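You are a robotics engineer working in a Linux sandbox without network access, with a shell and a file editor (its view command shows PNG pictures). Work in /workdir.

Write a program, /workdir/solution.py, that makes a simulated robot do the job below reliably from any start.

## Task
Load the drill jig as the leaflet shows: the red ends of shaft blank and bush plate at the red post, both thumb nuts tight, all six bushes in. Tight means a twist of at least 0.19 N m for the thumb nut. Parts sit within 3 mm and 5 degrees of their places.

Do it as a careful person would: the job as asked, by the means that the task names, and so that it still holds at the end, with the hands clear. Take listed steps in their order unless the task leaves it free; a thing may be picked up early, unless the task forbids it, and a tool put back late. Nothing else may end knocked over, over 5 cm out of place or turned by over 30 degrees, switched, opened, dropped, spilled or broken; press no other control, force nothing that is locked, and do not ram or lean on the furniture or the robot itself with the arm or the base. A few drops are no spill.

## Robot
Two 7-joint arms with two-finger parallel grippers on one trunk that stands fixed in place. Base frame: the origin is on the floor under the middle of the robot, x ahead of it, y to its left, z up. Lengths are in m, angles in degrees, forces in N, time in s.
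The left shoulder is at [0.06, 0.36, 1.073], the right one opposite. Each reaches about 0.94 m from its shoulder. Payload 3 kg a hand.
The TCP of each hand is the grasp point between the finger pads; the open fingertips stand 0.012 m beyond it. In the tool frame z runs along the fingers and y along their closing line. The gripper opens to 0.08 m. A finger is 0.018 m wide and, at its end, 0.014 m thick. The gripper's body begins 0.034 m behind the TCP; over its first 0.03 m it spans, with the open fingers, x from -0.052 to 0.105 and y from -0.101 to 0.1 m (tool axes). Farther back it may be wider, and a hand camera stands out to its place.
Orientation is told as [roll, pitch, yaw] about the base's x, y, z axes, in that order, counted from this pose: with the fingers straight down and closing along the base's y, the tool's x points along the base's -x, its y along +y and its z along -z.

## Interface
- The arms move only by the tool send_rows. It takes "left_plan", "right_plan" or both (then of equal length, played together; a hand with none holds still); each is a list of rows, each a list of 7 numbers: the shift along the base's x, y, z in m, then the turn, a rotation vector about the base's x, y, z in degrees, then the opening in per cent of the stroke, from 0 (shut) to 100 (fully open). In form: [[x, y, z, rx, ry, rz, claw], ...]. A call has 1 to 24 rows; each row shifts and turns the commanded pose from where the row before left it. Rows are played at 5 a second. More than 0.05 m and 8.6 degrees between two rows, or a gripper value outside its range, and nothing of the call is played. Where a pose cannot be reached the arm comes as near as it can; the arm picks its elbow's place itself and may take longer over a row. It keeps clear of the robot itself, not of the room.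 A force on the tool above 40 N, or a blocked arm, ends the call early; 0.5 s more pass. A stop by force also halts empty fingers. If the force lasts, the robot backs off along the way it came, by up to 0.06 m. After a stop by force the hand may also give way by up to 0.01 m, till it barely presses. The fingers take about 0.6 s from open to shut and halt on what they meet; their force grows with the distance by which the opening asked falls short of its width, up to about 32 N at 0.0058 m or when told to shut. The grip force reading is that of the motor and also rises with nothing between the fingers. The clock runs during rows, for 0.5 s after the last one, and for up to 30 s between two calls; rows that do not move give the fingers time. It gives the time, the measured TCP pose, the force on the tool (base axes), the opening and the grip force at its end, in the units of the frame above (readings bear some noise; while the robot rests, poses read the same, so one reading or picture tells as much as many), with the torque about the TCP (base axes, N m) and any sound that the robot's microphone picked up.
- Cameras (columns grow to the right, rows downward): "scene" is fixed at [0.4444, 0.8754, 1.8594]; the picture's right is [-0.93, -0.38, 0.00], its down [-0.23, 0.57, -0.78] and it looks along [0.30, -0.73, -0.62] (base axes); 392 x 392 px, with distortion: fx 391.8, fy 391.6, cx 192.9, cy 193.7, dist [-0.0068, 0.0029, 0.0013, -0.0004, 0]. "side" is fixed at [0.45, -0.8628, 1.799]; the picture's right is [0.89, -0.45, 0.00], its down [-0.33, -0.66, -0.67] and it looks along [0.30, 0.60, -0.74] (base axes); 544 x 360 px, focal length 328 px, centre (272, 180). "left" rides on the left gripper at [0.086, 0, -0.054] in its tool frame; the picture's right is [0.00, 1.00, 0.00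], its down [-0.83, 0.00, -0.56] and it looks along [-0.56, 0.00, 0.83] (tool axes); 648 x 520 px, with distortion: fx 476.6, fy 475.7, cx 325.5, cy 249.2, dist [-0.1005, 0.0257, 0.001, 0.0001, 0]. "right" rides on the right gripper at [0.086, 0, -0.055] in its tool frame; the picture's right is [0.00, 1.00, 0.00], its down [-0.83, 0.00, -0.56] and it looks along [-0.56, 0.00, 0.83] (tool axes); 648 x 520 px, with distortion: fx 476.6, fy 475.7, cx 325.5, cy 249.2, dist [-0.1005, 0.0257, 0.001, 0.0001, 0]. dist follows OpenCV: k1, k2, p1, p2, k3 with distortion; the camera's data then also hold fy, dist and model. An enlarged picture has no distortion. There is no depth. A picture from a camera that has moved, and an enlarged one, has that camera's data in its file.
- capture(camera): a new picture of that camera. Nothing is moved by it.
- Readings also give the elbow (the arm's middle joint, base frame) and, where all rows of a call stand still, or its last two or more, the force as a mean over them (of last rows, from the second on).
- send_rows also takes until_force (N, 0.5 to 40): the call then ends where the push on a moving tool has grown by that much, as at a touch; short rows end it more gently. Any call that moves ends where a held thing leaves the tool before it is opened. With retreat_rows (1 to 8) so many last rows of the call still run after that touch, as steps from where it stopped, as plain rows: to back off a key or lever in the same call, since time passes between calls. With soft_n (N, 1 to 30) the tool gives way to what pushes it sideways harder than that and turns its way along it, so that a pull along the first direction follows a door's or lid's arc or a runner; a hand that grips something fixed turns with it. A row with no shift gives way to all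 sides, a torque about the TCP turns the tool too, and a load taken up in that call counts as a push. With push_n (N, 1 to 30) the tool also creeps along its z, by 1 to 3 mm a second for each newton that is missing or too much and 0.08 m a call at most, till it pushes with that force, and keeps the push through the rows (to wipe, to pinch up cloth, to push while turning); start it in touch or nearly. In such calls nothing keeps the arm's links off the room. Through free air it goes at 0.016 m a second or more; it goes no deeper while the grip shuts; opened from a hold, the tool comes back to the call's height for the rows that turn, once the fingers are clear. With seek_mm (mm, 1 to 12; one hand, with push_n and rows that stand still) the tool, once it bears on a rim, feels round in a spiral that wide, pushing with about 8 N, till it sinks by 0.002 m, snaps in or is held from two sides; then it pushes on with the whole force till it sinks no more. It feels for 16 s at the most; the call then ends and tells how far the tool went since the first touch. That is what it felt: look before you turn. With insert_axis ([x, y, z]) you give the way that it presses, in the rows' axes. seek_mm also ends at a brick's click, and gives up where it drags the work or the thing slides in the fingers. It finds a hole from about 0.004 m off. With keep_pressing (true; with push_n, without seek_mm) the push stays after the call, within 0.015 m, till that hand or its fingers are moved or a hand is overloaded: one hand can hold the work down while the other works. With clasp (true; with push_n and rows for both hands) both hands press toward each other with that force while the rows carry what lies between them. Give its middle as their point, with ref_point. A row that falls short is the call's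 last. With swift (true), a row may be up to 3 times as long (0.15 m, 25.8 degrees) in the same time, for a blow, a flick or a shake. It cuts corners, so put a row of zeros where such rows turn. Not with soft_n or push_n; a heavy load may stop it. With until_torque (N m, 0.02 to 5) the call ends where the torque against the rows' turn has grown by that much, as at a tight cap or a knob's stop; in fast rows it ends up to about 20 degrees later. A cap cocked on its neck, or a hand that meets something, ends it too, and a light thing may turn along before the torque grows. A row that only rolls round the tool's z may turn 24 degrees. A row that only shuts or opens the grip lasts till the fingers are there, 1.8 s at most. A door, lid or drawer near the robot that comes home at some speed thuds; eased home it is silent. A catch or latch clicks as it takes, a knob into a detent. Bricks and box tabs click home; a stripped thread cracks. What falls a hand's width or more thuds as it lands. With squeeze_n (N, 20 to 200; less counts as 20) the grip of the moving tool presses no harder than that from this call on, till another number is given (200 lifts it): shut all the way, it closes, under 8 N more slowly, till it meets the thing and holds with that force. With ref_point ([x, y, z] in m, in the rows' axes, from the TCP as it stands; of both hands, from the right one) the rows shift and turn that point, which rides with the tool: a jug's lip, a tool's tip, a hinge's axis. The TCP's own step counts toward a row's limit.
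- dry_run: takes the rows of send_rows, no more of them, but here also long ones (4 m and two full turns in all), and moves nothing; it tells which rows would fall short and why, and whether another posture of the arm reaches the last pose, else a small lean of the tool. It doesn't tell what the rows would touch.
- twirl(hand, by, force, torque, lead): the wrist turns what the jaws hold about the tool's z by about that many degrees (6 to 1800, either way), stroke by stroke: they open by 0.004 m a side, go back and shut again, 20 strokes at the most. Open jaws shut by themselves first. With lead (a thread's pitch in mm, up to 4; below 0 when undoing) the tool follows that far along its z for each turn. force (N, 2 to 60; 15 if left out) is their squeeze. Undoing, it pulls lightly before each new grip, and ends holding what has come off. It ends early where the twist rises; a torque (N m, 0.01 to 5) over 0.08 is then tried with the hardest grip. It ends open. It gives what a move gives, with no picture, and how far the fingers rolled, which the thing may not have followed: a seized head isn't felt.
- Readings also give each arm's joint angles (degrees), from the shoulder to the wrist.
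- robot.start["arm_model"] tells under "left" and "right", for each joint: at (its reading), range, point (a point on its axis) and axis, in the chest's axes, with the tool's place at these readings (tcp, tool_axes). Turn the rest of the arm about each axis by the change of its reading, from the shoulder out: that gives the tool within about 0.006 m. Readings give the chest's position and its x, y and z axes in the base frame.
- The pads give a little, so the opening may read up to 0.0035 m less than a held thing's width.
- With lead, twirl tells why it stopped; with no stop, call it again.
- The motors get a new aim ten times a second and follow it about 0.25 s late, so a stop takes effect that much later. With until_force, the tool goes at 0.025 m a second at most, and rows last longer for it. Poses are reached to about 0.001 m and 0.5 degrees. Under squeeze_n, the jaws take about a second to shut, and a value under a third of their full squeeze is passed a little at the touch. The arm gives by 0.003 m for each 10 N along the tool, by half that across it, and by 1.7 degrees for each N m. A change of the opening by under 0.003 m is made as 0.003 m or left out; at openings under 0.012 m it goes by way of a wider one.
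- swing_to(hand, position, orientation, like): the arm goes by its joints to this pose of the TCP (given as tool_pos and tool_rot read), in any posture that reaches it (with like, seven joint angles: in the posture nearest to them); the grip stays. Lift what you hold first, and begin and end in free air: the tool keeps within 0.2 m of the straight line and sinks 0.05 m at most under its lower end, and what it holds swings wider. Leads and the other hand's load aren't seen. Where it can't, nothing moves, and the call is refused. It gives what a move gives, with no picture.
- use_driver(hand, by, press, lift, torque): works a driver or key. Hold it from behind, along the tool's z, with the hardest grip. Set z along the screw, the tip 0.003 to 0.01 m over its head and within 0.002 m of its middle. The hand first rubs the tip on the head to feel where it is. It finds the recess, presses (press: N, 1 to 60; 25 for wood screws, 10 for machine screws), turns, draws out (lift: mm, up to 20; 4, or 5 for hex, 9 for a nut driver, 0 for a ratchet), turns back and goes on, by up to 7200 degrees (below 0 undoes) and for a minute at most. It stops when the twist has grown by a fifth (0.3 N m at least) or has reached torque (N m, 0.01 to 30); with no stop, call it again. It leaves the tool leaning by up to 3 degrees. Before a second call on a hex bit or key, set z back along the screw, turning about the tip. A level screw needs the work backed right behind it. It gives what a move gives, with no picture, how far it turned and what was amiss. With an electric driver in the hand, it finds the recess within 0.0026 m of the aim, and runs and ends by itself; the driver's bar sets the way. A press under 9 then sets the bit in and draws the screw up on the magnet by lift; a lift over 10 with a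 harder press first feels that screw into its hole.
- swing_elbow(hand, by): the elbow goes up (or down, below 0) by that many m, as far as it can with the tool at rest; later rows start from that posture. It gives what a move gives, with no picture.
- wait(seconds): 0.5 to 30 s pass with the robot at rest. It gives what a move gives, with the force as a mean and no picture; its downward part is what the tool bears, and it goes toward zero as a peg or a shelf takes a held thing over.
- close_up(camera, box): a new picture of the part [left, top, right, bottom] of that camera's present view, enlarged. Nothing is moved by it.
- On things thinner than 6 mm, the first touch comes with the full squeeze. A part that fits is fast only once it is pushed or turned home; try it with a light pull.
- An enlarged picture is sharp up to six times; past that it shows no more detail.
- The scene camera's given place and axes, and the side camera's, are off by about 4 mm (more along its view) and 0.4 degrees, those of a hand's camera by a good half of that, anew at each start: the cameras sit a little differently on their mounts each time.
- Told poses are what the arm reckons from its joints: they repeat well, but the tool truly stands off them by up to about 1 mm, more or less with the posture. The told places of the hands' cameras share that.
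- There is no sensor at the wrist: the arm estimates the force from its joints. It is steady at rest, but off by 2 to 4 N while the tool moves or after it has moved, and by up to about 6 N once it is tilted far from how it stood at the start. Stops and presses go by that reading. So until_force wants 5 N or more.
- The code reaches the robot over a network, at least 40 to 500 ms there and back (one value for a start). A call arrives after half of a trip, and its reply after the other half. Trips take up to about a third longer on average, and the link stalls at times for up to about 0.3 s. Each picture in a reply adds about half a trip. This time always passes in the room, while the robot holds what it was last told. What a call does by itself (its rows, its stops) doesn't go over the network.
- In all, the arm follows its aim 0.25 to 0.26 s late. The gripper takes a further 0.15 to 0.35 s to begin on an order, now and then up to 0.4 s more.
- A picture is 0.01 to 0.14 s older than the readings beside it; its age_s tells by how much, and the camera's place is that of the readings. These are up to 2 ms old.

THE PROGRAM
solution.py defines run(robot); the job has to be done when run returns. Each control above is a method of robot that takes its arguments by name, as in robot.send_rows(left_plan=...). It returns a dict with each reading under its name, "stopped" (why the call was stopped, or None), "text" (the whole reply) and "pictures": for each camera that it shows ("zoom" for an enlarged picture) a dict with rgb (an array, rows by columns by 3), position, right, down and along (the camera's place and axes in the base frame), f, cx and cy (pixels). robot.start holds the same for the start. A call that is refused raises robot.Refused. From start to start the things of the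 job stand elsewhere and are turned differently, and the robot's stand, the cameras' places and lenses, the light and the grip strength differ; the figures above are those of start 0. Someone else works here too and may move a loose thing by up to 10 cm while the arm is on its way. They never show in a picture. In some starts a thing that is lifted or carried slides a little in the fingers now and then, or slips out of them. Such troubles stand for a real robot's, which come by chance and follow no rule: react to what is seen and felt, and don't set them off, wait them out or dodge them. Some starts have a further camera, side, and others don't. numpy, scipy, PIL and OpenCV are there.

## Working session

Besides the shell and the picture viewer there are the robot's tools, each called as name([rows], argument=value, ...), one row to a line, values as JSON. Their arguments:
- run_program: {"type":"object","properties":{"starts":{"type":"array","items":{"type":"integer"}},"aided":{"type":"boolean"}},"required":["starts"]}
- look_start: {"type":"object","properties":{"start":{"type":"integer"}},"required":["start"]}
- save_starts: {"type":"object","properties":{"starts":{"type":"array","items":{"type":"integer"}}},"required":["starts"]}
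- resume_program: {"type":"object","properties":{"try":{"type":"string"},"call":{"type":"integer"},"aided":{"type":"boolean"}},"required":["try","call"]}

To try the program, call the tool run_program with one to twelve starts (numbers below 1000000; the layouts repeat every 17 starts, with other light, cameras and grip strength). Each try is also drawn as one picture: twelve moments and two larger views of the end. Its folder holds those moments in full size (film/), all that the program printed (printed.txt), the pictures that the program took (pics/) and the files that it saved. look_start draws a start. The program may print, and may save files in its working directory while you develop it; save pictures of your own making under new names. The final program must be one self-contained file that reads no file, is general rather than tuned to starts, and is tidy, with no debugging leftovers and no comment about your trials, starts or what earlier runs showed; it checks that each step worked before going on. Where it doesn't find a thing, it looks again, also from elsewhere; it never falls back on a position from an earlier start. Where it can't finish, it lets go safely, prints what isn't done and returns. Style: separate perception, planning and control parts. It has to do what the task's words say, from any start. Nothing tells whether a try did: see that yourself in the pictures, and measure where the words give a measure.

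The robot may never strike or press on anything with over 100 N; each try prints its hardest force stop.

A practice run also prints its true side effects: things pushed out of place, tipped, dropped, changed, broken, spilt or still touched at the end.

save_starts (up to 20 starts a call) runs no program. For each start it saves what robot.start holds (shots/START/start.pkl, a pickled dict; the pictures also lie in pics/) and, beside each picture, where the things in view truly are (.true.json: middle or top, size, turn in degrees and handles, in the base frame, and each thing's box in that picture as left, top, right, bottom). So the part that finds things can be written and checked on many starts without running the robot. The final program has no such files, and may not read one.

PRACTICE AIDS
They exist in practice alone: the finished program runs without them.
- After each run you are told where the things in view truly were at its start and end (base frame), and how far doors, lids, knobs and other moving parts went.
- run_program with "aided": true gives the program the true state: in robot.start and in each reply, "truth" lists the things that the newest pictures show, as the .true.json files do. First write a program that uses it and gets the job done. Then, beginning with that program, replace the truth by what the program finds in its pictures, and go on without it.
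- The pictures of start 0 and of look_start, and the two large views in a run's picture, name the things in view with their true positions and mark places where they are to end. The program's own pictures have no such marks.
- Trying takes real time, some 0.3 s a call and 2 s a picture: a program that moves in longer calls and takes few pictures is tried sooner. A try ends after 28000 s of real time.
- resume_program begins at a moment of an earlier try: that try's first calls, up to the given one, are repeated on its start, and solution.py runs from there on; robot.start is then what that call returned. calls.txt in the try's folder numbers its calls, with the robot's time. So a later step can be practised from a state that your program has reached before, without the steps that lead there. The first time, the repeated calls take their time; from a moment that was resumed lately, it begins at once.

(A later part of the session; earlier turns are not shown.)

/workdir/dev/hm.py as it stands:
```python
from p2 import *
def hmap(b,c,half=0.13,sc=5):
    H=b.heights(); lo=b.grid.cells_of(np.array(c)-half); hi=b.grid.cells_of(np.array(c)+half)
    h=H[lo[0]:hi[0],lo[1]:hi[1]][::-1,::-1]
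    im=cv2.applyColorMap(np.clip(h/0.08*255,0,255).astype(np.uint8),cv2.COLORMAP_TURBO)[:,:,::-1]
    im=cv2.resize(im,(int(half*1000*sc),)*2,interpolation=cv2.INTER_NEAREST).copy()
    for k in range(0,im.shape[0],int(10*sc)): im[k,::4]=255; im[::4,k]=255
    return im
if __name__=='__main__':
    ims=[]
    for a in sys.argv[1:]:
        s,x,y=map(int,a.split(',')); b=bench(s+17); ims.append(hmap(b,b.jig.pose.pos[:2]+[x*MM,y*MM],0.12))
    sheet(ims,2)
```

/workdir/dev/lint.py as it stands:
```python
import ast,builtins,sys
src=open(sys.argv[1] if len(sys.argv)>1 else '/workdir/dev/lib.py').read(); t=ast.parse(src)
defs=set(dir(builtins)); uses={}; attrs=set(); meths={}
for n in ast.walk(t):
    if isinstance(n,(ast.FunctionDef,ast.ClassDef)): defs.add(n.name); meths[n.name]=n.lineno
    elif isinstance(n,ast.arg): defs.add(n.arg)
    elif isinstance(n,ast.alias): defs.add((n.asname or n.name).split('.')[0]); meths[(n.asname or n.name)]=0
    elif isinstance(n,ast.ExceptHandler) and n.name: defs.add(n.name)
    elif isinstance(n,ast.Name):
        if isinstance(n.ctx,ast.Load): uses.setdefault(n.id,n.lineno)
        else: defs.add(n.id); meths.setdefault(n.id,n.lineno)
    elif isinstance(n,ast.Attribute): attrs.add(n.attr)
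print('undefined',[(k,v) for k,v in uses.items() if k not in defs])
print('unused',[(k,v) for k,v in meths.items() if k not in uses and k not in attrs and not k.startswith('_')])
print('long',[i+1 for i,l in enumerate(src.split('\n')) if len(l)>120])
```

```bash
cd /workdir; cat src/40_bench.py; cat dev/dbg.py; cat build.py
```

```text
class Bench:
    """What stands on the bench: the things that are known by shape, and the heights of all else."""

    def __init__(self, jig, z):
        self.jig, self.z = jig, z
        self.grid = Grid(jig.middle - [0.28, 0.44, 0], jig.middle + [0.24, 0.5, 0])
        self.things, self.surveys = [jig], 0
        self.clutter = np.zeros(self.grid.shape, np.float32)
        self.area = np.ones(self.grid.shape, bool)

    def heights_of(self, things):
        heights = np.zeros(self.grid.shape, np.float32)
        for thing in things:
            points = thing.pose(thing.kind.skin)
            np.maximum.at(heights, self.grid.cells_of(points), points[:, 2] - self.z)
        return heights

    def heights(self, without=None):
        return np.maximum(self.clutter, self.heights_of(t for t in self.things if t is not without))

    def outline(self, things, margin):
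        return grown(self.heights_of(things), margin) > 0

    def loose(self, kind):
        return [thing for thing in self.things if thing.kind is kind and not thing.seated]

    def add(self, thing):
        """Know a thing by its shape from now on, and no longer as clutter."""
        self.things.append(thing)
        self.clutter[self.outline([thing], 6 * MM)] = 0
        lone = ndimage.grey_opening(self.clutter, size=(5, 5))
        np.copyto(self.clutter, lone, where=self.outline([thing], 14 * MM))
        on_cradle = thing.kind is SHAFT and abs(thing.middle[2] - self.z - SHAFT.rests[0][1]) < 3 * MM
        if on_cradle and not self.loose(CRADLE):
            self.add(Thing(CRADLE, Pose([*thing.middle[:2], self.z], thing.pose.rot)))

    def remap(self, views):
        """Take in the views of a survey: the heights, the roller stand and the rack."""
        heights, area = carve_heights(views, self.grid, self.z)
        if self.surveys:
            self.clutter = np.minimum(self.clutter, heights)
        else:
            self.clutter, self.area, self.things = heights, area, []
            self.add(self.jig)
            for pose, _ in match_pattern(STAND, views, self.grid, self.z, 1):
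                self.add(Thing(STAND, pose))
        for pose, _ in match_pattern(RACK, views, self.grid, self.z, 1):
            self.things = [thing for thing in self.things if thing.kind is not RACK]
            self.add(fit_thing(RACK, views, pose))

    def floor_under(self, place):
        """The height of the bench, or of the flat thing that lies on it, at a place."""
        floors = self.heights_of(thing for thing in self.things if thing.kind in (JIG, RACK, STAND, PLATE))
        return self.z + floors[self.grid.cells_of(place)]

    def fallen(self, thing):
        """The thing on the floor right under where it was."""
        height = self.floor_under(thing.middle) + thing.kind.rests[0][1]
        return Thing(thing.kind, thing.pose.shifted(min(height - thing.middle[2], 0) * Z))

    def hidden_by_others(self, thing=None):
        """A test of which points the other known things hide from an eye."""
        tops = self.z + self.heights_of(other for other in self.things if other is not thing)

        def hidden(eye, points):
            rays = points[:, None] + unit(eye - points)[:, None] * np.arange(2, 90, 2)[:, None] * MM
            return np.any(tops[self.grid.cells_of(rays)] > rays[..., 2], axis=1)
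        return hidden

    def candidates(self, kind, views):
        """The unexplained places that look like this kind of thing: as it usually lies, then any other way."""
        stand = grown(self.heights_of(thing for thing in self.things if thing.kind is STAND), 8 * MM)
        tall = np.maximum(ndimage.grey_opening(self.clutter, size=(15, 15)), stand) > 50 * MM
        taken = tall | self.outline([thing for thing in self.things if thing.kind is not RACK], 3 * MM)
        on_bench = ndimage.binary_dilation(self.area, iterations=4)
        for pose, _ in match_pattern(kind, views, self.grid, self.z, 16 if kind is BUSH else 6):
            cell = self.grid.cells_of(pose.pos)
            if on_bench[cell] and not (taken[cell] and kind in SMALL_KINDS):
                yield Thing(kind, self.first_guess(kind, pose))
        known = self.heights_of(self.things)
        floors, ceilings = grown(known, 2 * MM) + 1 * MM, grown(known, 14 * MM) + kind.size + 5 * MM
        alike = self.outline([thing for thing in self.things if thing.kind is kind], 0)
        floors[ndimage.binary_dilation(tall | alike, iterations=3) | ~on_bench] = math.inf
        for spot in mark_spots(kind, views, self.grid, self.z, floors, ceilings):
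            yield Thing(kind, Pose(spot - LOOKS[kind].mark))

    def first_guess(self, kind, pose):
        rise = kind.rests[0][1] - kind.middle[2]
        in_rack = kind is BUSH and self.floor_under(pose.pos) > self.z + 10 * MM
        return pose.shifted((rise + in_rack * (RACK_HEIGHT - SHANK_LENGTH)) * Z)

    def ways_to_rest(self, thing):
        """Lists of poses that a thing seen roughly here may have, the likelier lists first."""
        kind, place = thing.kind, np.array([*thing.middle[:2], self.z])
        seats = [self.jig.pose @ seat for step in STEPS if step.kind is kind for seat in step.seats]
        yield [seat for seat in seats if norm((seat(LOOKS[kind].mark) - thing.mark)[:2]) < 20 * MM]
        if kind not in SMALL_KINDS:
            for _, height in kind.rests:
                yield [Pose(place + (height - kind.middle[2]) * Z, level_axes(thing.pose))]
            return
        floor = self.floor_under(place)
        if kind is BUSH and floor > self.z + 10 * MM:
            yield [Pose([*place[:2], floor - SHANK_LENGTH])]
        poses = [pose for rest in kind.rests for pose in resting_poses(kind, rest, np.array([*place[:2], floor]))]
        yield [pose for pose in poses if abs(pose.rot[2, 2]) > 0.99]
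        yield [pose for pose in poses if abs(pose.rot[2, 2]) <= 0.99]

    def ways_to_fall(self, thing, views, draws):
        """Poses at random in which a thing with its mark about here could lie on or lean against the others."""
        kind = thing.kind
        count, kept = (1000, 250) if kind in SMALL_KINDS else (20000, 80)
        leans = {VEE: (90, 180), SHAFT: (25, 0), PLATE: (20, 60)}.get(kind, (180, 0))
        rots = Rotation.from_euler("ZYX", draws.uniform(-1, 1, (count, 3)) * [180, *leans], degrees=True).as_matrix()
        poses = Pose(thing.mark + draws.normal(0, 4.5 * MM, (count, 3)) - rots @ LOOKS[kind].mark, rots)
        points = poses.each(few_points(kind))
        sunk = self.z + self.heights_of(self.things)[self.grid.cells_of(points)] - points[..., 2]
        poses.pos[:, 2] += np.quantile(sunk, 0.97, axis=1)
        shares = colour_share(kind, poses, views) if kind is not BUSH else np.zeros(count)
        return [poses[index] for index in np.argsort(-shares)[:kept]]

    def credit(self, fit, views):
        """A fit's support, less something if it is sunk into the bench or hangs in the air.

        It has none if the colours are wrong, or if it is inside a known thing or is that thing over again.
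        """
        kind, points = fit.kind, fit.pose(fit.kind.skin)
        depths = self.z + self.heights_of(self.things)[self.grid.cells_of(points)] - points[:, 2]
        sunk, hanging = (self.z - points[:, 2].min()) / MM, -depths.max() / MM
        if (any(norm(other.middle - fit.middle) < 12 * MM for other in self.things if other.kind is kind)
                or sunk > 3 or (depths > 2 * MM).mean() > 0.35
                or colour_share(kind, fit.pose[None], views)[0] < LOOKS[kind].least_share):
            return 0.0
        return fit.support - 0.05 * np.clip(max(sunk, hanging) - 1.2, 0, 2.5)

    def fits_of(self, kind, poses, views, **options):
        hidden = self.hidden_by_others()
        fits = [fit_thing(kind, views, pose, hidden=hidden, **options) for pose in poses]
        fits = [Thing(kind, fit.pose, self.credit(fit, views) * min(share_in_sight(fit, views, hidden) / 0.6, 1))
                for fit in fits if fit.support > 0.2]
        return [fit for fit in fits if fit.support > 0.2]

    def resting_fits(self, thing, views):
        """Fits of the ways to rest, as far as they have to be tried."""
        fits = []
        for poses in self.ways_to_rest(thing):
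            fits += self.fits_of(thing.kind, poses, views)
            if any(map(is_sure, fits)):
                break
        return fits

    def tumbled_fits(self, thing, views):
        """Fits that are free to lean any way: from many poses at random, then from more round the best."""
        kind, draws = thing.kind, np.random.default_rng(self.surveys)
        slack = np.array({SHAFT: (5, 5, 5, 0, 3, 3), PLATE: (5, 5, 5, 15, 3, 3)}.get(kind, (5, 5, 5, 15, 15, 15)))
        poses, fits = self.ways_to_fall(thing, views, draws), []
        for reaches_mm in ((7, 5, 3, *FINE_MM), COARSE_MM, FINE_MM):
            fits += self.fits_of(kind, poses, views, reaches_mm=reaches_mm, slack=slack)
            fits.sort(key=support_of, reverse=True)
            poses = [nudged(fit.pose, draws.normal(0, 0.5, 6) * in_si(slack), level_axes(fit.pose), fit.middle)
                     for fit in fits[:8] for _ in range(5)]
        return fits

    def recognise(self, thing, views):
        """The best fit to the views of a thing that was seen roughly here, or None if it isn't there."""
        if not views:
            return None
        fits = self.resting_fits(thing, views)
        if not any(map(is_sure, fits)):
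            for tumbled in self.tumbled_fits(thing, views)[:1]:
                fits += self.resting_fits(tumbled, views)
                if all(tumbled.support > fit.support + 0.08 for fit in fits):
                    fits.append(tumbled)
        best = max(fits, key=support_of, default=None)
        return best if best and best.support > LOOKS[thing.kind].least_support else None

    def correction(self, view):
        """The small shift that takes the jig to where this view shows it: the arm errs with its posture."""
        plates = [thing for thing in self.things if thing.kind is PLATE and thing.seated]
        base = plates[0] if plates else self.jig
        hidden = self.hidden_by_others(base) if not plates else None
        seen = fit_thing(base.kind, [view], base.pose, FINE_MM, (0.7, 0.7, 0.5, 0, 0, 0.15), hidden)
        return seen.pose @ base.pose.inverse() if seen.support > 0.3 else Pose(0 * Z)

    def seat_of(self, thing, seats):
        """The seat that a thing has come to lie in, if any. A nut has yet to be tightened."""
        for seat, spin in product(seats, thing.kind.spins if thing.kind is not NUT else ()):
            pose = self.jig.pose @ seat @ Pose(0 * Z, turn(Z, spin))
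            if norm(pose.pos - thing.pose.pos) < 1.5 * MM and angle_between(pose.axis(2), thing.pose.axis(2)) < 3:
                if thing.kind.spins is ANY_SPIN or angle_apart(pose, thing.pose) < 3:
                    return seat
        return None

    def distance_to_jig(self, thing):
        x, y, _ = abs(self.jig.pose.local(thing.middle))
        return math.hypot(max(x - POST_X, 0), y)


def locate_jig(views, rough):
    """Measure the jig and the bench's level, and calibrate the camera on the way. None if that fails."""
    grid = Grid(rough.pos - [0.1, 0.16, 0], rough.pos + [0.06, 0.16, 0])
    z = bench_level(views, grid, rough.pos[2] + np.arange(-24, 25, 3) * MM)
    grid, slack = Grid(rough.pos - [0.26, 0.3, 0], rough.pos + [0.12, 0.3, 0]), (10, 10, 10, 0, 0, 3)
    bodies = [Body(kind.edges, pose, slack)
              for kind in (JIG, PLATE) for pose, _ in match_pattern(kind, views, grid, z, 1)]
    if not bodies or bodies[0].edges is not JIG.edges:
        return None
    jig, guess = bodies[0], bodies[0].pose
    fit_bodies(views, bodies, (6, 5, *COARSE_MM), calibrate=True)
    starts = [jig.pose] + [Pose([*guess.pos[:2], jig.pose.pos[2]], turn(Z, yaw) @ guess.rot) for yaw in (-2, 0, 2)]
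    jig.pose = max((fit_thing(JIG, views, pose) for pose in starts), key=lambda fit: fit.support).pose
    fit_bodies(views, bodies, FINE_MM, calibrate=True)
    return Bench(Thing(JIG, jig.pose, seated=True), jig.pose.pos[2]) if jig.support > 0.4 else None


def is_seated(thing, views, seat, bench):
    """Whether the views show the thing well within the tolerance of this seat."""
    fit = fit_thing(thing.kind, views, seat, FINE_MM, (0.6, 0.6, 1.5, 1, 1, 1), bench.hidden_by_others(thing))
    near = norm(fit.middle - seat(thing.kind.middle)) < 2 * MM and angle_apart(fit.pose, seat) < 3
    return near and fit.support > 0.42


import pickle, time, traceback, functools
np.set_printoptions(precision=1, suppress=True, linewidth=170)
class Rec:
    def __init__(s, robot, save=True):
        s._r = robot; s.Refused = robot.Refused; s.start = robot.start; s.n = 0; s.npic = 0; s.t = 0; s.truth = {}; s.last = robot.start
        s._f = open('rec.pkl', 'wb') if save else None
        s.out = open('trace.txt', 'w') if save else None
        s._dump('start', {}, robot.start)
    def _dump(s, name, kw, d):
        e = dict(d)
        if e.get('pictures'): e['pictures'] = {k: {a: b for a, b in p.items() if a != 'rgb'} for k, p in e['pictures'].items()}
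        if s._f: pickle.dump((name, kw, e), s._f); s._f.flush()
        if d.get('truth'): s.now = d['truth']
        if 't' in d: s.t = d['t']; s.last = d
    def __getattr__(s, name):
        f = getattr(s._r, name)
        def g(**kw):
            s.n += 1
            d = f(**kw); s._dump(name, kw, d)
            if d.get('pictures'): s.npic += 1
            if name in ('twirl',) or d.get('stopped') or kw.get('seek_mm') or 'sound' in d.get('text', '').lower() or 'heard' in d.get('text', '').lower():
                lines = [l for l in d['text'].split('\n') if l and not l.startswith(('left_', 'right_', 't:', 'chest', 'right joints', 'truth'))]
                say(name, {k: v for k, v in kw.items() if 'plan' not in k}, ' | '.join(lines).replace('the commanded pose now lies on the row\'s line, as far along as the tool got','').replace('the commanded pose is now the measured one','').replace('the force on the tool changed by as much as was asked','FORCE').replace('(right hand)','')[:200], 'z %.1f' % (d['right_tool_pos'][2] * 1000) if 'right_tool_pos' in d else '')
            return d
        return g
R = None
import builtins
def say(*a): builtins.print(f'[{R.n} p{R.npic} {R.t:.0f}s]', *a, flush=True, file=R.out)
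def print(*a): say('##', *a); builtins.print(f'[{R.n}]', *a)
def ps(p): return f'{p.pos*1000} {Rotation.from_matrix(p.rot).as_euler("ZYX", degrees=True)}'
import warnings; warnings.filterwarnings('ignore', message='Gimbal')
def ts(p): return f'{p.pos*1000} {hand_angles(p.rot)}'
def vs_truth(th):
    c = [t for t in getattr(R, 'now', []) if t['name'] == th.kind.name and 'centre' in t]
    if not c: return ''
    t = min(c, key=lambda t: norm(t['centre'] - th.middle))
    return f'err {(th.middle - t["centre"])*1000} tilt {t["tilt"]} yaw {t["yaw"]}'
def th_s(th): return 'None' if th is None else f'{th.kind.name} {th.middle*1000} up {th.pose.rot[2,2]:.2f} s{th.support:.2f} {vs_truth(th)}'
def tr_s(t):
    if t is None: return 'NONE'
    return 'c%.1f g%.1f sw%.0f firm %d seat %s room%.0f sh%.0f pick %s place %s tool %s' % (t.cost, t.grip.cost,t.grip.sweep*1000,  t.grip.firm, t.seat and round(t.seat.pos[0]*1000), t.room*1000, t.short*1000, np.round(hand_angles(t.pick.rot)), np.round(hand_angles((t.target@t.grip.tool).rot)), np.round(t.grip.tool.pos*1000, 1)[::2])
def trace(owner, name, after):
    f = owner[name] if isinstance(owner, dict) else getattr(owner, name)
    def g(*a, **k):
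        t0 = time.process_time(); r = f(*a, **k); dt = time.process_time() - t0
        try:
            m = after(r, *a, **k)
            if m: say(name, m, f'({dt:.0f}s)' if dt > 3 else '')
        except Exception: traceback.print_exc()
        return r
    if isinstance(owner, dict): owner[name] = g
    else: setattr(owner, name, g)
G = globals()
trace(G, 'locate_jig', lambda r, views, rough: r and ps(r.jig.pose) + f' mount {(views[0].camera.mount.pos-views[0].camera.told.pos)*1000}')
trace(Bench, 'recognise', lambda r, s, th, views: f'{th.kind.name} guess {th.mark*1000} -> {th_s(r)}' + (f' col {colour_share(r.kind, r.pose[None], views)[0]:.2f}' if r else ' ' + vs_truth(th)))
trace(Bench, 'remap', lambda r, s, views: f'{len(views)} views')
trace(Bench, 'correction', lambda r, s, *a: f'{(r(s.jig.pose.pos)-s.jig.pose.pos)*1000} yaw {heading(r.axis(0)):.2f}')
_ft = fit_thing
def fit_thing(kind, views, pose, *a, **k):
    r = _ft(kind, views, pose, *a, **k)
    if tuple(k.get('slack', ())) == (3, 3, 0.4, 0, 0, 4): say('again', len(views), th_s(r))
    return r
_co = Job.carry_out
def co(s, step, thing, t): say('PLAN', th_s(thing) + ' :: ' + tr_s(t)); return _co(s, step, thing, t)
Job.carry_out = co
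trace(Hand, 'take', lambda r, s, *a: f'gap {s.load.gap*1000:.1f} hold {ps(s.load.hold)} joints {s.arm.joints}')
trace(G, 'fit_held', lambda r, kind, view, hold: r and f'{kind.name} moved {(r(kind.middle)-hold(kind.middle))*1000} {turn_vector(r.rot@hold.rot.T)} {vs_truth(Thing(kind, view.tool@r))}' or 'none')
trace(Hand, 'insert', lambda r, s, *a: f'off goal {((s.arm.pose@s.load.hold).pos-r.pos)*1000} F {np.array(R.last["right_contact_force"])}')
trace(Hand, 'set_down', lambda r, s, target: ps(target))
trace(Hand, 'screw_down', lambda r, *a: str(r))
trace(Arm, 'twist', lambda r, s, *a, **k: f'{a} z {s.pose.pos[2]*1000:.1f} gap {s.gap*1000:.1f}')
trace(G, 'is_seated', lambda r, th, views, seat, *a: f'{r} {vs_truth(Thing(th.kind, seat))}')
_la = Job.look_for
def la(s, kind, views):
    if R.out:
        b = s.bench; c = s.hand.camera
        pickle.dump(dict(jig=(b.jig.pose.pos, b.jig.pose.rot), z=b.z, clutter=b.clutter, area=b.area, things=[(t.kind.name, t.pose.pos, t.pose.rot, t.seated) for t in b.things if t is not b.jig], mount=(c.mount.pos, c.mount.rot)), open(f'st_{R.n}.pkl', 'wb')) if b.surveys else None
    return _la(s, kind, views)
Job.look_for = la
def run(robot, save=True):
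    global R, JOB
    R = Rec(robot, save)
    try:
        JOB = Job(R); JOB.run()
    except Exception:
        if not save: raise
        say(traceback.format_exc()); builtins.print('CRASH', traceback.format_exc()[-300:])
    say('end, cpu %.0f' % time.process_time())
import glob,sys
parts=[open(f).read().strip('\n') for f in sorted(glob.glob('/workdir/src/[0-9]*.py'))]
s='\n\n\n'.join(parts)+'\n'
open('/workdir/dev/lib.py','w').write(s)
for f in sys.argv[1:]: s+='\n\n'+open(f).read()
open('/workdir/solution.py','w').write(s)
compile(s,'solution.py','exec')
```

```bash
cd /workdir; python3 build.py && python3 dev/lint.py; wc -l solution.py; grep -n "pickle\|trace\|truth" solution.py | head; cp solution.py dev/plain_v25.py; cp -r src src_v25
```

```text
undefined []
unused []
long []
2093 solution.py
```

run_program(starts=[52,53,54,55,56,57])

```text
start 52: the program ran to its end; ended at 1473 s after 455 calls; force stops 0; side effects: none; picture: runs/027_start52/film.png
truly, at the start (base frame, m): vee block middle [0.664, -0.514, 0.815], turned -128.0 degrees; vee block middle [0.766, -0.529, 0.815], turned -3.0 degrees; shaft blank middle [0.574, -0.28, 0.819], turned 90.0 degrees; bush plate middle [0.63, -0.269, 0.806], turned 92.0 degrees; drill bush middle [0.67, 0.003, 0.81], turned 127.0 degrees; drill bush middle [0.608, -0.04, 0.81], turned -65.0 degrees; drill bush middle [0.689, -0.107, 0.807], turned 98.0 degrees; drill bush middle [0.761, -0.094, 0.81], turned 46.0 degrees; drill bush middle [0.781, 0.014, 0.81], turned 13.0 degrees; drill bush middle [0.775, -0.041, 0.81], turned -138.0 degrees; thumb nut middle [0.541, -0.022, 0.807], turned 35.0 degrees; thumb nut middle [0.54, -0.498, 0.807], turned 178.0 degrees; green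 plug middle [0.563, 0.071, 0.806], turned 180.0 degrees; red plug middle [0.594, 0.076, 0.806], turned 0.0 degrees; blue plug middle [0.621, 0.071, 0.806], turned 180.0 degrees
truly, at the end (base frame, m): vee block middle [0.722, -0.334, 0.825], turned -90.0 degrees; vee block middle [0.722, -0.218, 0.825], turned -90.0 degrees; shaft blank middle [0.722, -0.279, 0.838], turned -90.0 degrees; bush plate middle [0.722, -0.28, 0.849], turned -90.0 degrees; drill bush middle [0.722, -0.232, 0.855], turned 127.0 degrees; drill bush middle [0.722, -0.313, 0.855], turned 35.0 degrees; drill bush middle [0.722, -0.205, 0.855], turned 10.0 degrees; drill bush middle [0.722, -0.352, 0.855], turned -25.0 degrees; drill bush middle [0.722, -0.286, 0.855], turned 112.0 degrees; drill bush middle [0.722, -0.259, 0.855], turned -48.0 degrees; thumb nut middle [0.722, -0.146, 0.862], turned 8.0 degrees; thumb nut middle [0.722, -0.414, 0.862], turned 129.0 degrees; idle roller middle [0.871, -0.46, 0.85], turned to 0.0 degrees (shut 0.0, open 360.0); power key of the roller stand middle [0.842, -0.46, 0.821], slid to -0.0 (shut 0.0, open 0.002); driven roller middle [0.898, -0.46, 0.85], turned to 0.0 degrees (shut 0.0, open 360.0); reject crate middle [0.92, -0.14, 0.837], turned -90.0 degrees
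truly, parts that move: idle roller turns from 0 (shut) to 360 (open) degrees: 0 at the start, 0 to 0 on the way, 0 at the end; power key of the roller stand slides from 0 (shut) to 2 (open) mm: -0 at the start, -0 to -0 on the way, -0 at the end; driven roller turns from 0 (shut) to 360 (open) degrees: 0 at the start, 0 to 0 on the way, 0 at the end; right bench drawer slides from 0 (shut) to 340 (open) mm: 0 at the start, 0 to 0 on the way, 0 at the end
The jig is loaded.

start 53: the program ran to its end; ended at 1075 s after 381 calls; force stops 0; side effects: none; picture: runs/027_start53/film.png
truly, at the start (base frame, m): vee block middle [0.63, -0.249, 0.815], turned -38.0 degrees; vee block middle [0.493, -0.458, 0.815], turned -156.0 degrees; shaft blank middle [0.424, -0.23, 0.819], turned 90.0 degrees; bush plate middle [0.491, -0.25, 0.806], turned -92.0 degrees; drill bush middle [0.484, 0.01, 0.815], turned -90.0 degrees; drill bush middle [0.52, 0.01, 0.815], turned -105.0 degrees; drill bush middle [0.569, 0.06, 0.81], turned 78.0 degrees; drill bush middle [0.609, -0.055, 0.81], turned -173.0 degrees; drill bush middle [0.609, 0.071, 0.81], turned -6.0 degrees; drill bush middle [0.608, 0.009, 0.81], turned -156.0 degrees; thumb nut middle [0.412, -0.013, 0.807], turned 71.0 degrees; thumb nut middle [0.4, -0.47, 0.807], turned -44.0 degrees; idle roller middle [0.721, -0.41, 0.85], turned to 0.0 degrees (shut 0.0, open 360.0); power key of the roller stand middle [0.692, -0.41, 0.821], slid to -0.0 (shut 0.0, open 0.002); driven roller middle [0.748, -0.41, 0.85], turned to 0.0 degrees (shut 0.0, open 360.0); yellow plug middle [0.5, 0.126, 0.806], turned 180.0 degrees
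truly, at the end (base frame, m): vee block middle [0.572, -0.168, 0.825], turned -90.0 degrees; vee block middle [0.572, -0.284, 0.825], turned -90.0 degrees; shaft blank middle [0.572, -0.23, 0.838], turned -90.0 degrees; bush plate middle [0.572, -0.23, 0.849], turned -90.0 degrees; drill bush middle [0.572, -0.156, 0.855], turned 51.0 degrees; drill bush middle [0.572, -0.21, 0.855], turned -104.0 degrees; drill bush middle [0.572, -0.182, 0.855], turned 129.0 degrees; drill bush middle [0.572, -0.236, 0.855], turned -103.0 degrees; drill bush middle [0.572, -0.302, 0.855], turned -36.0 degrees; drill bush middle [0.572, -0.264, 0.855], turned -166.0 degrees; thumb nut middle [0.572, -0.364, 0.862], turned 44.0 degrees; thumb nut middle [0.572, -0.096, 0.862], turned -71.0 degrees; idle roller middle [0.721, -0.41, 0.85], turned to 0.0 degrees (shut 0.0, open 360.0); power key of the roller stand middle [0.692, -0.41, 0.821], slid to -0.0 (shut 0.0, open 0.002); driven roller middle [0.748, -0.41, 0.85], turned to 0.0 degrees (shut 0.0, open 360.0); reject crate middle [0.77, -0.09, 0.837], turned -90.0 degrees
truly, parts that move: idle roller turns from 0 (shut) to 360 (open) degrees: 0 at the start, 0 to 0 on the way, 0 at the end; power key of the roller stand slides from 0 (shut) to 2 (open) mm: -0 at the start, -0 to -0 on the way, -0 at the end; driven roller turns from 0 (shut) to 360 (open) degrees: 0 at the start, 0 to 0 on the way, 0 at the end; right bench drawer slides from 0 (shut) to 340 (open) mm: 0 at the start, 0 to 0 on the way, 0 at the end
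Setback: the vee block slipped out of the fingers.
The jig is loaded.

start 54: the program ran to its end; ended at 1881 s after 653 calls; force stops 0; side effects: none; picture: runs/027_start54/film.png
truly, at the start (base frame, m): vee block middle [0.733, -0.267, 0.815], turned -25.0 degrees; vee block middle [0.586, -0.53, 0.815], turned 135.0 degrees; shaft blank middle [0.524, -0.28, 0.819], turned 90.0 degrees; bush plate middle [0.577, -0.278, 0.806], turned -88.0 degrees; drill bush middle [0.584, -0.04, 0.815], turned -90.0 degrees; drill bush middle [0.584, -0.076, 0.815], turned -90.0 degrees; drill bush middle [0.744, 0.007, 0.81], turned -125.0 degrees; drill bush middle [0.695, -0.034, 0.808], turned -93.0 degrees; drill bush middle [0.702, -0.106, 0.808], turned -8.0 degrees; drill bush middle [0.634, 0.03, 0.81], turned 32.0 degrees; thumb nut middle [0.51, 0.007, 0.807], turned 46.0 degrees; thumb nut middle [0.497, -0.481, 0.807], turned -141.0 degrees; green plug middle [0.513, 0.071, 0.806], turned -180.0 degrees; red plug middle [0.544, 0.076, 0.806], turned 0.0 degrees; blue plug middle [0.571, 0.071, 0.806], turned -180.0 degrees; yellow plug middle [0.6, 0.076, 0.806], turned -180.0 degrees
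truly, at the end (base frame, m): vee block middle [0.672, -0.218, 0.825], turned -90.0 degrees; vee block middle [0.672, -0.334, 0.825], turned 90.0 degrees; shaft blank middle [0.672, -0.279, 0.838], turned -90.0 degrees; bush plate middle [0.672, -0.28, 0.849], turned -90.0 degrees; drill bush middle [0.671, -0.313, 0.855], turned -100.0 degrees; drill bush middle [0.672, -0.232, 0.855], turned -90.0 degrees; drill bush middle [0.672, -0.287, 0.855], turned 154.0 degrees; drill bush middle [0.672, -0.26, 0.855], turned 129.0 degrees; drill bush middle [0.672, -0.206, 0.855], turned 146.0 degrees; drill bush middle [0.672, -0.352, 0.855], turned 32.0 degrees; thumb nut middle [0.672, -0.146, 0.862], turned 14.0 degrees; thumb nut middle [0.672, -0.414, 0.862], turned -172.0 degrees; idle roller middle [0.822, -0.46, 0.85], turned to 0.0 degrees (shut 0.0, open 360.0); driven roller middle [0.848, -0.46, 0.85], turned to 0.0 degrees (shut 0.0, open 360.0); reject crate middle [0.87, -0.14, 0.837], turned -90.0 degrees
truly, parts that move: idle roller turns from 0 (shut) to 360 (open) degrees: 0 at the start, 0 to 0 on the way, 0 at the end; power key of the roller stand slides from 0 (shut) to 2 (open) mm: -0 at the start, -0 to -0 on the way, -0 at the end; driven roller turns from 0 (shut) to 360 (open) degrees: 0 at the start, 0 to 0 on the way, 0 at the end; right bench drawer slides from 0 (shut) to 340 (open) mm: 0 at the start, 0 to 0 on the way, 0 at the end
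Setback: the vee block is no longer there.
Setback: the vee block slipped out of the fingers.
The jig is loaded.

start 55: the program ran to its end; ended at 1593 s after 524 calls; force stops 0; side effects: none; picture: runs/027_start55/film.png
truly, at the start (base frame, m): vee block middle [0.746, -0.367, 0.815], turned -52.0 degrees; vee block middle [0.624, -0.418, 0.815], turned -16.0 degrees; shaft blank middle [0.524, -0.23, 0.819], turned 90.0 degrees; bush plate middle [0.566, -0.21, 0.806], turned -88.0 degrees; drill bush middle [0.592, 0.044, 0.808], turned 0.0 degrees; drill bush middle [0.584, -0.026, 0.815], turned -90.0 degrees; drill bush middle [0.738, 0.0, 0.81], turned 12.0 degrees; drill bush middle [0.622, -0.062, 0.807], turned 61.0 degrees; drill bush middle [0.521, -0.002, 0.81], turned 52.0 degrees; drill bush middle [0.679, 0.11, 0.81], turned -44.0 degrees; thumb nut middle [0.504, -0.056, 0.807], turned -77.0 degrees; thumb nut middle [0.57, -0.401, 0.807], turned -113.0 degrees; green plug middle [0.513, 0.121, 0.806], turned 180.0 degrees; red plug middle [0.544, 0.126, 0.806], turned 0.0 degrees; blue plug middle [0.571, 0.121, 0.806], turned 180.0 degrees; yellow plug middle [0.6, 0.126, 0.806], turned 180.0 degrees
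truly, at the end (base frame, m): vee block middle [0.672, -0.168, 0.825], turned -90.0 degrees; vee block middle [0.672, -0.284, 0.825], turned -90.0 degrees; shaft blank middle [0.672, -0.23, 0.838], turned -90.0 degrees; bush plate middle [0.672, -0.23, 0.849], turned -90.0 degrees; drill bush middle [0.672, -0.155, 0.855], turned 170.0 degrees; drill bush middle [0.672, -0.182, 0.855], turned -90.0 degrees; drill bush middle [0.671, -0.264, 0.855], turned -81.0 degrees; drill bush middle [0.671, -0.209, 0.855], turned 48.0 degrees; drill bush middle [0.672, -0.236, 0.855], turned 72.0 degrees; drill bush middle [0.672, -0.303, 0.855], turned -172.0 degrees; thumb nut middle [0.672, -0.096, 0.862], turned -76.0 degrees; thumb nut middle [0.672, -0.364, 0.862], turned -151.0 degrees; idle roller middle [0.821, -0.41, 0.85], turned to 0.0 degrees (shut 0.0, open 360.0); power key of the roller stand middle [0.792, -0.41, 0.821], slid to -0.0 (shut 0.0, open 0.002); driven roller middle [0.848, -0.41, 0.85], turned to 0.0 degrees (shut 0.0, open 360.0); reject crate middle [0.87, -0.09, 0.837], turned -90.0 degrees
truly, parts that move: idle roller turns from 0 (shut) to 360 (open) degrees: 0 at the start, 0 to 0 on the way, 0 at the end; power key of the roller stand slides from 0 (shut) to 2 (open) mm: -0 at the start, -0 to -0 on the way, -0 at the end; driven roller turns from 0 (shut) to 360 (open) degrees: 0 at the start, 0 to 0 on the way, 0 at the end; right bench drawer slides from 0 (shut) to 340 (open) mm: 0 at the start, 0 to 0 on the way, 0 at the end
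Setback: the hand has no room at the bush plate.
Setback: the hand has no room at the bush plate.
Setback: the hand has no room at the bush plate.
The jig is loaded.

start 56: the program ran to its end; ended at 1221 s after 455 calls; force stops 0; side effects: none; picture: runs/027_start56/film.png
truly, at the start (base frame, m): vee block middle [0.565, -0.524, 0.815], turned 77.0 degrees; vee block middle [0.492, -0.547, 0.815], turned 76.0 degrees; shaft blank middle [0.474, -0.28, 0.819], turned 90.0 degrees; bush plate middle [0.531, -0.3, 0.806], turned -92.0 degrees; drill bush middle [0.467, -0.043, 0.81], turned 22.0 degrees; drill bush middle [0.486, -0.003, 0.81], turned 150.0 degrees; drill bush middle [0.669, 0.04, 0.81], turned 143.0 degrees; drill bush middle [0.689, -0.072, 0.81], turned -145.0 degrees; drill bush middle [0.628, 0.022, 0.81], turned -51.0 degrees; drill bush middle [0.688, -0.211, 0.81], turned -61.0 degrees; thumb nut middle [0.489, -0.116, 0.807], turned 158.0 degrees; thumb nut middle [0.445, -0.493, 0.807], turned 20.0 degrees; green plug middle [0.463, 0.071, 0.806], turned -180.0 degrees; red plug middle [0.494, 0.076, 0.806], turned 0.0 degrees; blue plug middle [0.521, 0.071, 0.806], turned -180.0 degrees; yellow plug middle [0.55, 0.076, 0.806], turned -180.0 degrees
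truly, at the end (base frame, m): vee block middle [0.622, -0.334, 0.825], turned 90.0 degrees; vee block middle [0.622, -0.218, 0.825], turned 90.0 degrees; shaft blank middle [0.622, -0.279, 0.838], turned -90.0 degrees; bush plate middle [0.622, -0.28, 0.849], turned -90.0 degrees; drill bush middle [0.622, -0.205, 0.855], turned 3.0 degrees; drill bush middle [0.622, -0.286, 0.855], turned 154.0 degrees; drill bush middle [0.622, -0.352, 0.855], turned 54.0 degrees; drill bush middle [0.622, -0.259, 0.855], turned 134.0 degrees; drill bush middle [0.622, -0.313, 0.855], turned -172.0 degrees; drill bush middle [0.622, -0.232, 0.855], turned -141.0 degrees; thumb nut middle [0.622, -0.414, 0.862], turned 129.0 degrees; thumb nut middle [0.622, -0.146, 0.862], turned -11.0 degrees; idle roller middle [0.772, -0.46, 0.85], turned to 0.0 degrees (shut 0.0, open 360.0); power key of the roller stand middle [0.742, -0.46, 0.821], slid to -0.0 (shut 0.0, open 0.002); driven roller middle [0.798, -0.46, 0.85], turned to 0.0 degrees (shut 0.0, open 360.0); reject crate middle [0.82, -0.14, 0.837], turned -90.0 degrees
truly, parts that move: idle roller turns from 0 (shut) to 360 (open) degrees: 0 at the start, 0 to 0 on the way, 0 at the end; power key of the roller stand slides from 0 (shut) to 2 (open) mm: -0 at the start, -0 to -0 on the way, -0 at the end; driven roller turns from 0 (shut) to 360 (open) degrees: 0 at the start, 0 to 0 on the way, 0 at the end; right bench drawer slides from 0 (shut) to 340 (open) mm: 0 at the start, 0 to 0 on the way, 0 at the end
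The jig is loaded.

start 57: the program ran to its end; ended at 1252 s after 444 calls; force stops 0; side effects: none; picture: runs/027_start57/film.png
truly, at the start (base frame, m): vee block middle [0.648, -0.43, 0.815], turned -8.0 degrees; vee block middle [0.696, -0.302, 0.815], turned 169.0 degrees; shaft blank middle [0.474, -0.23, 0.819], turned 90.0 degrees; bush plate middle [0.545, -0.211, 0.806], turned -86.0 degrees; drill bush middle [0.466, -0.058, 0.81], turned -96.0 degrees; drill bush middle [0.534, -0.026, 0.815], turned -90.0 degrees; drill bush middle [0.611, -0.057, 0.81], turned -114.0 degrees; drill bush middle [0.551, 0.073, 0.81], turned 171.0 degrees; drill bush middle [0.674, -0.021, 0.81], turned 23.0 degrees; drill bush middle [0.59, 0.104, 0.81], turned -119.0 degrees; thumb nut middle [0.468, -0.008, 0.807], turned -88.0 degrees; thumb nut middle [0.522, -0.503, 0.807], turned -64.0 degrees; blue plug middle [0.521, 0.121, 0.806], turned 180.0 degrees; yellow plug middle [0.55, 0.126, 0.806], turned 180.0 degrees; red plug middle [0.494, 0.126, 0.806], turned 0.0 degrees; green plug middle [0.463, 0.121, 0.806], turned 180.0 degrees
truly, at the end (base frame, m): vee block middle [0.622, -0.284, 0.825], turned -90.0 degrees; vee block middle [0.622, -0.168, 0.825], turned 90.0 degrees; shaft blank middle [0.622, -0.229, 0.838], turned -90.0 degrees; bush plate middle [0.622, -0.231, 0.849], turned -90.0 degrees; drill bush middle [0.622, -0.302, 0.855], turned -96.0 degrees; drill bush middle [0.622, -0.155, 0.855], turned -90.0 degrees; drill bush middle [0.622, -0.182, 0.855], turned -114.0 degrees; drill bush middle [0.622, -0.236, 0.855], turned -176.0 degrees; drill bush middle [0.621, -0.21, 0.855], turned 123.0 degrees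; drill bush middle [0.622, -0.264, 0.855], turned -57.0 degrees; thumb nut middle [0.622, -0.096, 0.862], turned -113.0 degrees; thumb nut middle [0.622, -0.364, 0.862], turned -110.0 degrees; idle roller middle [0.771, -0.41, 0.85], turned to 0.0 degrees (shut 0.0, open 360.0); driven roller middle [0.798, -0.41, 0.85], turned to 0.0 degrees (shut 0.0, open 360.0); reject crate middle [0.82, -0.09, 0.837], turned -90.0 degrees
truly, parts that move: idle roller turns from 0 (shut) to 360 (open) degrees: 0 at the start, 0 to 0 on the way, 0 at the end; power key of the roller stand slides from 0 (shut) to 2 (open) mm: -0 at the start, -0 to -0 on the way, -0 at the end; driven roller turns from 0 (shut) to 360 (open) degrees: 0 at the start, 0 to 0 on the way, 0 at the end; right bench drawer slides from 0 (shut) to 340 (open) mm: 0 at the start, 0 to 0 on the way, 0 at the end
Setback: the vee block slipped out of the fingers.
Setback: the shaft blank slipped out of the fingers.
The jig is loaded.
```

View /workdir/runs/027_start55/film.png

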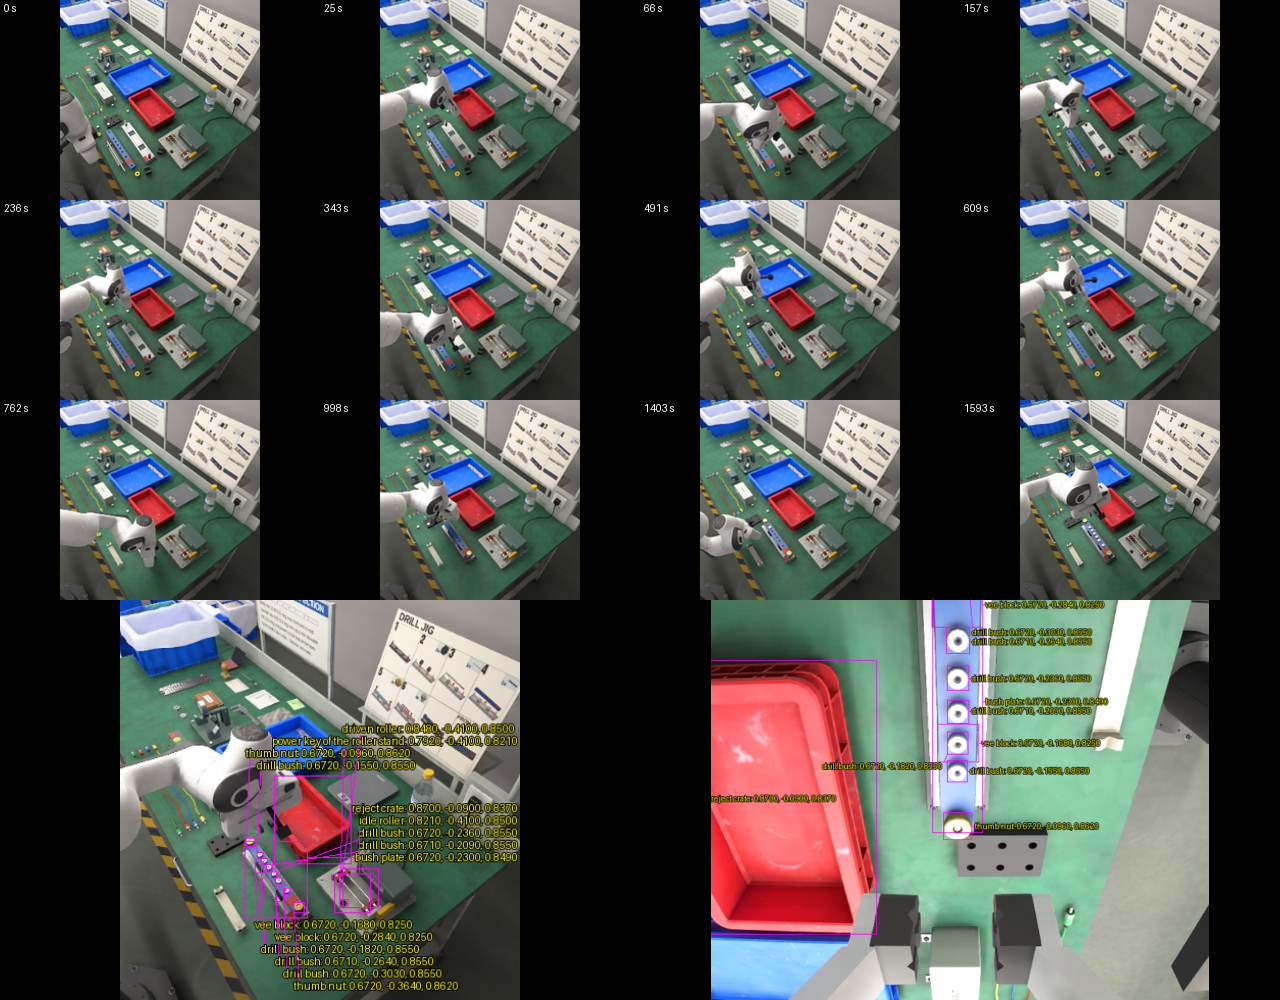

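```bash
cd /workdir; ls runs/027_start55 | head; ls runs/027_start55/pics | wc -l; ls runs/027_start55/pics | head -5; cat runs/027_start55/printed.txt; grep -n "capture\|close_up" runs/027_start55/calls.txt | awk '{print $1,$2,$3,$4,$5}' | head -120 | tr '\n' ';'; cat dev/smoke.py; cat dev/st.py
```

```text
calls.txt
film
film.png
pics
printed.txt
solution.py
270
000_left.json
000_left.png
000_right.json
000_right.png
000_scene.json
Setback: the hand has no room at the bush plate.
Setback: the hand has no room at the bush plate.
Setback: the hand has no room at the bush plate.
The jig is loaded.
1:1 0.1 s capture ;4:4 6.2 s capture ;6:6 11.9 s capture ;8:8 16.2 s capture ;10:10 19.9 s capture ;12:12 23.0 s capture ;14:14 25.6 s capture ;16:16 28.1 s capture ;18:18 32.2 s capture ;21:21 37.5 s capture ;23:23 40.4 s capture ;25:25 43.7 s capture ;28:28 53.1 s capture ;31:31 62.9 s capture ;33:33 65.8 s capture ;36:36 86.4 s close_up ;38:38 89.2 s close_up ;40:40 93.8 s close_up ;42:42 97.8 s close_up ;44:44 130.4 s close_up ;46:46 133.2 s close_up ;48:48 157.3 s close_up ;51:51 161.2 s close_up ;53:53 182.8 s close_up ;55:55 185.6 s close_up ;58:58 193.8 s close_up ;61:61 201.8 s close_up ;63:63 222.3 s close_up ;65:65 225.1 s close_up ;67:67 230.8 s close_up ;69:69 236.3 s close_up ;71:71 258.7 s close_up ;73:73 261.7 s close_up ;76:76 290.7 s close_up ;79:79 306.6 s close_up ;81:81 309.6 s close_up ;84:84 346.3 s close_up ;91:91 356.5 s close_up ;95:95 366.1 s capture ;104:104 379.0 s close_up ;106:106 395.9 s close_up ;110:110 402.6 s close_up ;114:114 410.4 s capture ;124:124 428.3 s close_up ;126:126 432.8 s capture ;133:133 442.9 s capture ;138:138 455.4 s capture ;147:147 468.4 s capture ;149:149 472.7 s capture ;152:152 478.3 s capture ;154:154 482.5 s capture ;156:156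 485.7 s capture ;158:158 488.2 s capture ;160:160 490.8 s capture ;162:162 494.9 s capture ;164:164 499.0 s capture ;166:166 502.0 s capture ;170:170 512.1 s capture ;172:172 514.2 s capture ;175:175 523.7 s capture ;177:177 526.6 s capture ;179:179 539.5 s capture ;181:181 543.8 s capture ;183:183 547.2 s capture ;185:185 550.1 s capture ;188:188 554.0 s capture ;190:190 556.6 s capture ;192:192 560.7 s capture ;194:194 564.9 s capture ;196:196 567.6 s capture ;198:198 571.2 s capture ;200:200 573.3 s capture ;203:203 577.1 s capture ;205:205 580.0 s capture ;207:207 592.1 s capture ;209:209 596.4 s capture ;211:211 600.5 s capture ;213:213 603.7 s capture ;215:215 606.3 s capture ;218:218 610.0 s capture ;220:220 614.1 s capture ;223:223 619.5 s capture ;225:225 622.4 s capture ;227:227 625.8 s capture ;230:230 635.8 s capture ;234:234 647.0 s capture ;236:236 650.0 s capture ;240:240 688.3 s capture ;246:246 697.2 s capture ;250:250 704.7 s capture ;260:260 725.5 s capture ;262:262 730.5 s close_up ;269:269 740.6 s close_up ;273:273 748.0 s capture ;310:310 975.8 s close_up ;312:312 979.5 s close_up ;319:319 989.7 s close_up ;323:323 997.7 s capture ;353:353 1211.0 s close_up ;355:355 1246.2 s close_up ;359:359 1253.0 s close_up ;368:368 1277.3 s close_up ;370:370 1280.1 s close_up ;374:374 1291.8 s close_up ;380:380 1300.7 s close_up ;386:386 1316.4 s capture ;393:393 1331.4 s close_up ;396:396 1368.8 s close_up ;402:402 1377.7 s close_up ;410:410 1394.9 s close_up ;412:412 1397.7 s close_up ;414:414 1403.1 s close_up ;421:421 1413.3 s close_up ;425:425 1421.8 s capture ;434:434 1434.8 s close_up ;436:436 1438.2 s close_up ;443:443 1448.4 s close_up ;447:447 1456.4 s capture ;453:453 1467.1 s close_up ;456:456 1473.7 s close_up ;"""smoke.py RUN START [until]: replay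 a recording against the present solution.py"""
import sys,types
from replay import *
M=types.ModuleType('sol'); sys.modules['sol']=M; exec(open('/workdir/solution.py').read(),M.__dict__)
M.say=lambda *a: print(f'[{M.R.n}]',*a,flush=True)
try: M.run(Replay(rundir(sys.argv[1],sys.argv[2]),int(sys.argv[3]) if len(sys.argv)>3 else 10**9),save=False)
except End as e: print(e)
from hm import *
import os
def stfile(run,start,call):
    f=f'/workdir/dev/st_{run}_{start}_{call}.pkl'
    return pickle.load(open(f if os.path.exists(f) else rundir(run,start)+f'/st_{call}.pkl','rb'))
def state(run,start,call):
    d=stfile(run,start,call)
    b=Bench(Thing(JIG,Pose(*d['jig']),1,seated=True),d['z']); b.clutter=d['clutter']; b.area=d['area']
    b.things+=[Thing(KINDS[n],Pose(p,r),1,s) for n,p,r,s in d['things']]
    return b
from replay import *
def pictures(run,start):
    d=rundir(run,start); rec=records(d); n=sum(bool(r[2].get('pictures')) for r in rec[1:]); fs=picfiles(d)[-n:]
    out=[]; last=rec[0][2]
    for i,(name,kw,r) in enumerate(rec):
        if 'right_tool_pos' in r: last=r
        if i and r.get('pictures'): out.append((i,fs[len(out)],list(r['pictures'].values())[0],last,r.get('truth')))
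    return out
class Case:
    def __init__(s,run,start,call):
        s.b=state(run,start,call); s.b.surveys=1; s.pics=pictures(run,start)
        d=stfile(run,start,call)
        _,f,p,last,_=s.pics[0]
        s.cam=Camera(dict(p,rgb=cv2.imread(f)),tool_of(last['right_tool_pos'],last['right_tool_rot'])); s.cam.mount=Pose(*d['mount'])
    def view(s,k):
        _,f,p,last,tr=s.pics[k-1]
        v=View(dict(p,rgb=cv2.imread(f)[:,:,::-1].copy()),s.cam,np.array(last['right_tool_pos']),last['right_finger_gap']); v.truth=tr
        return v
    def views(s,a,b): return [s.view(k) for k in range(a,b+1)]
```

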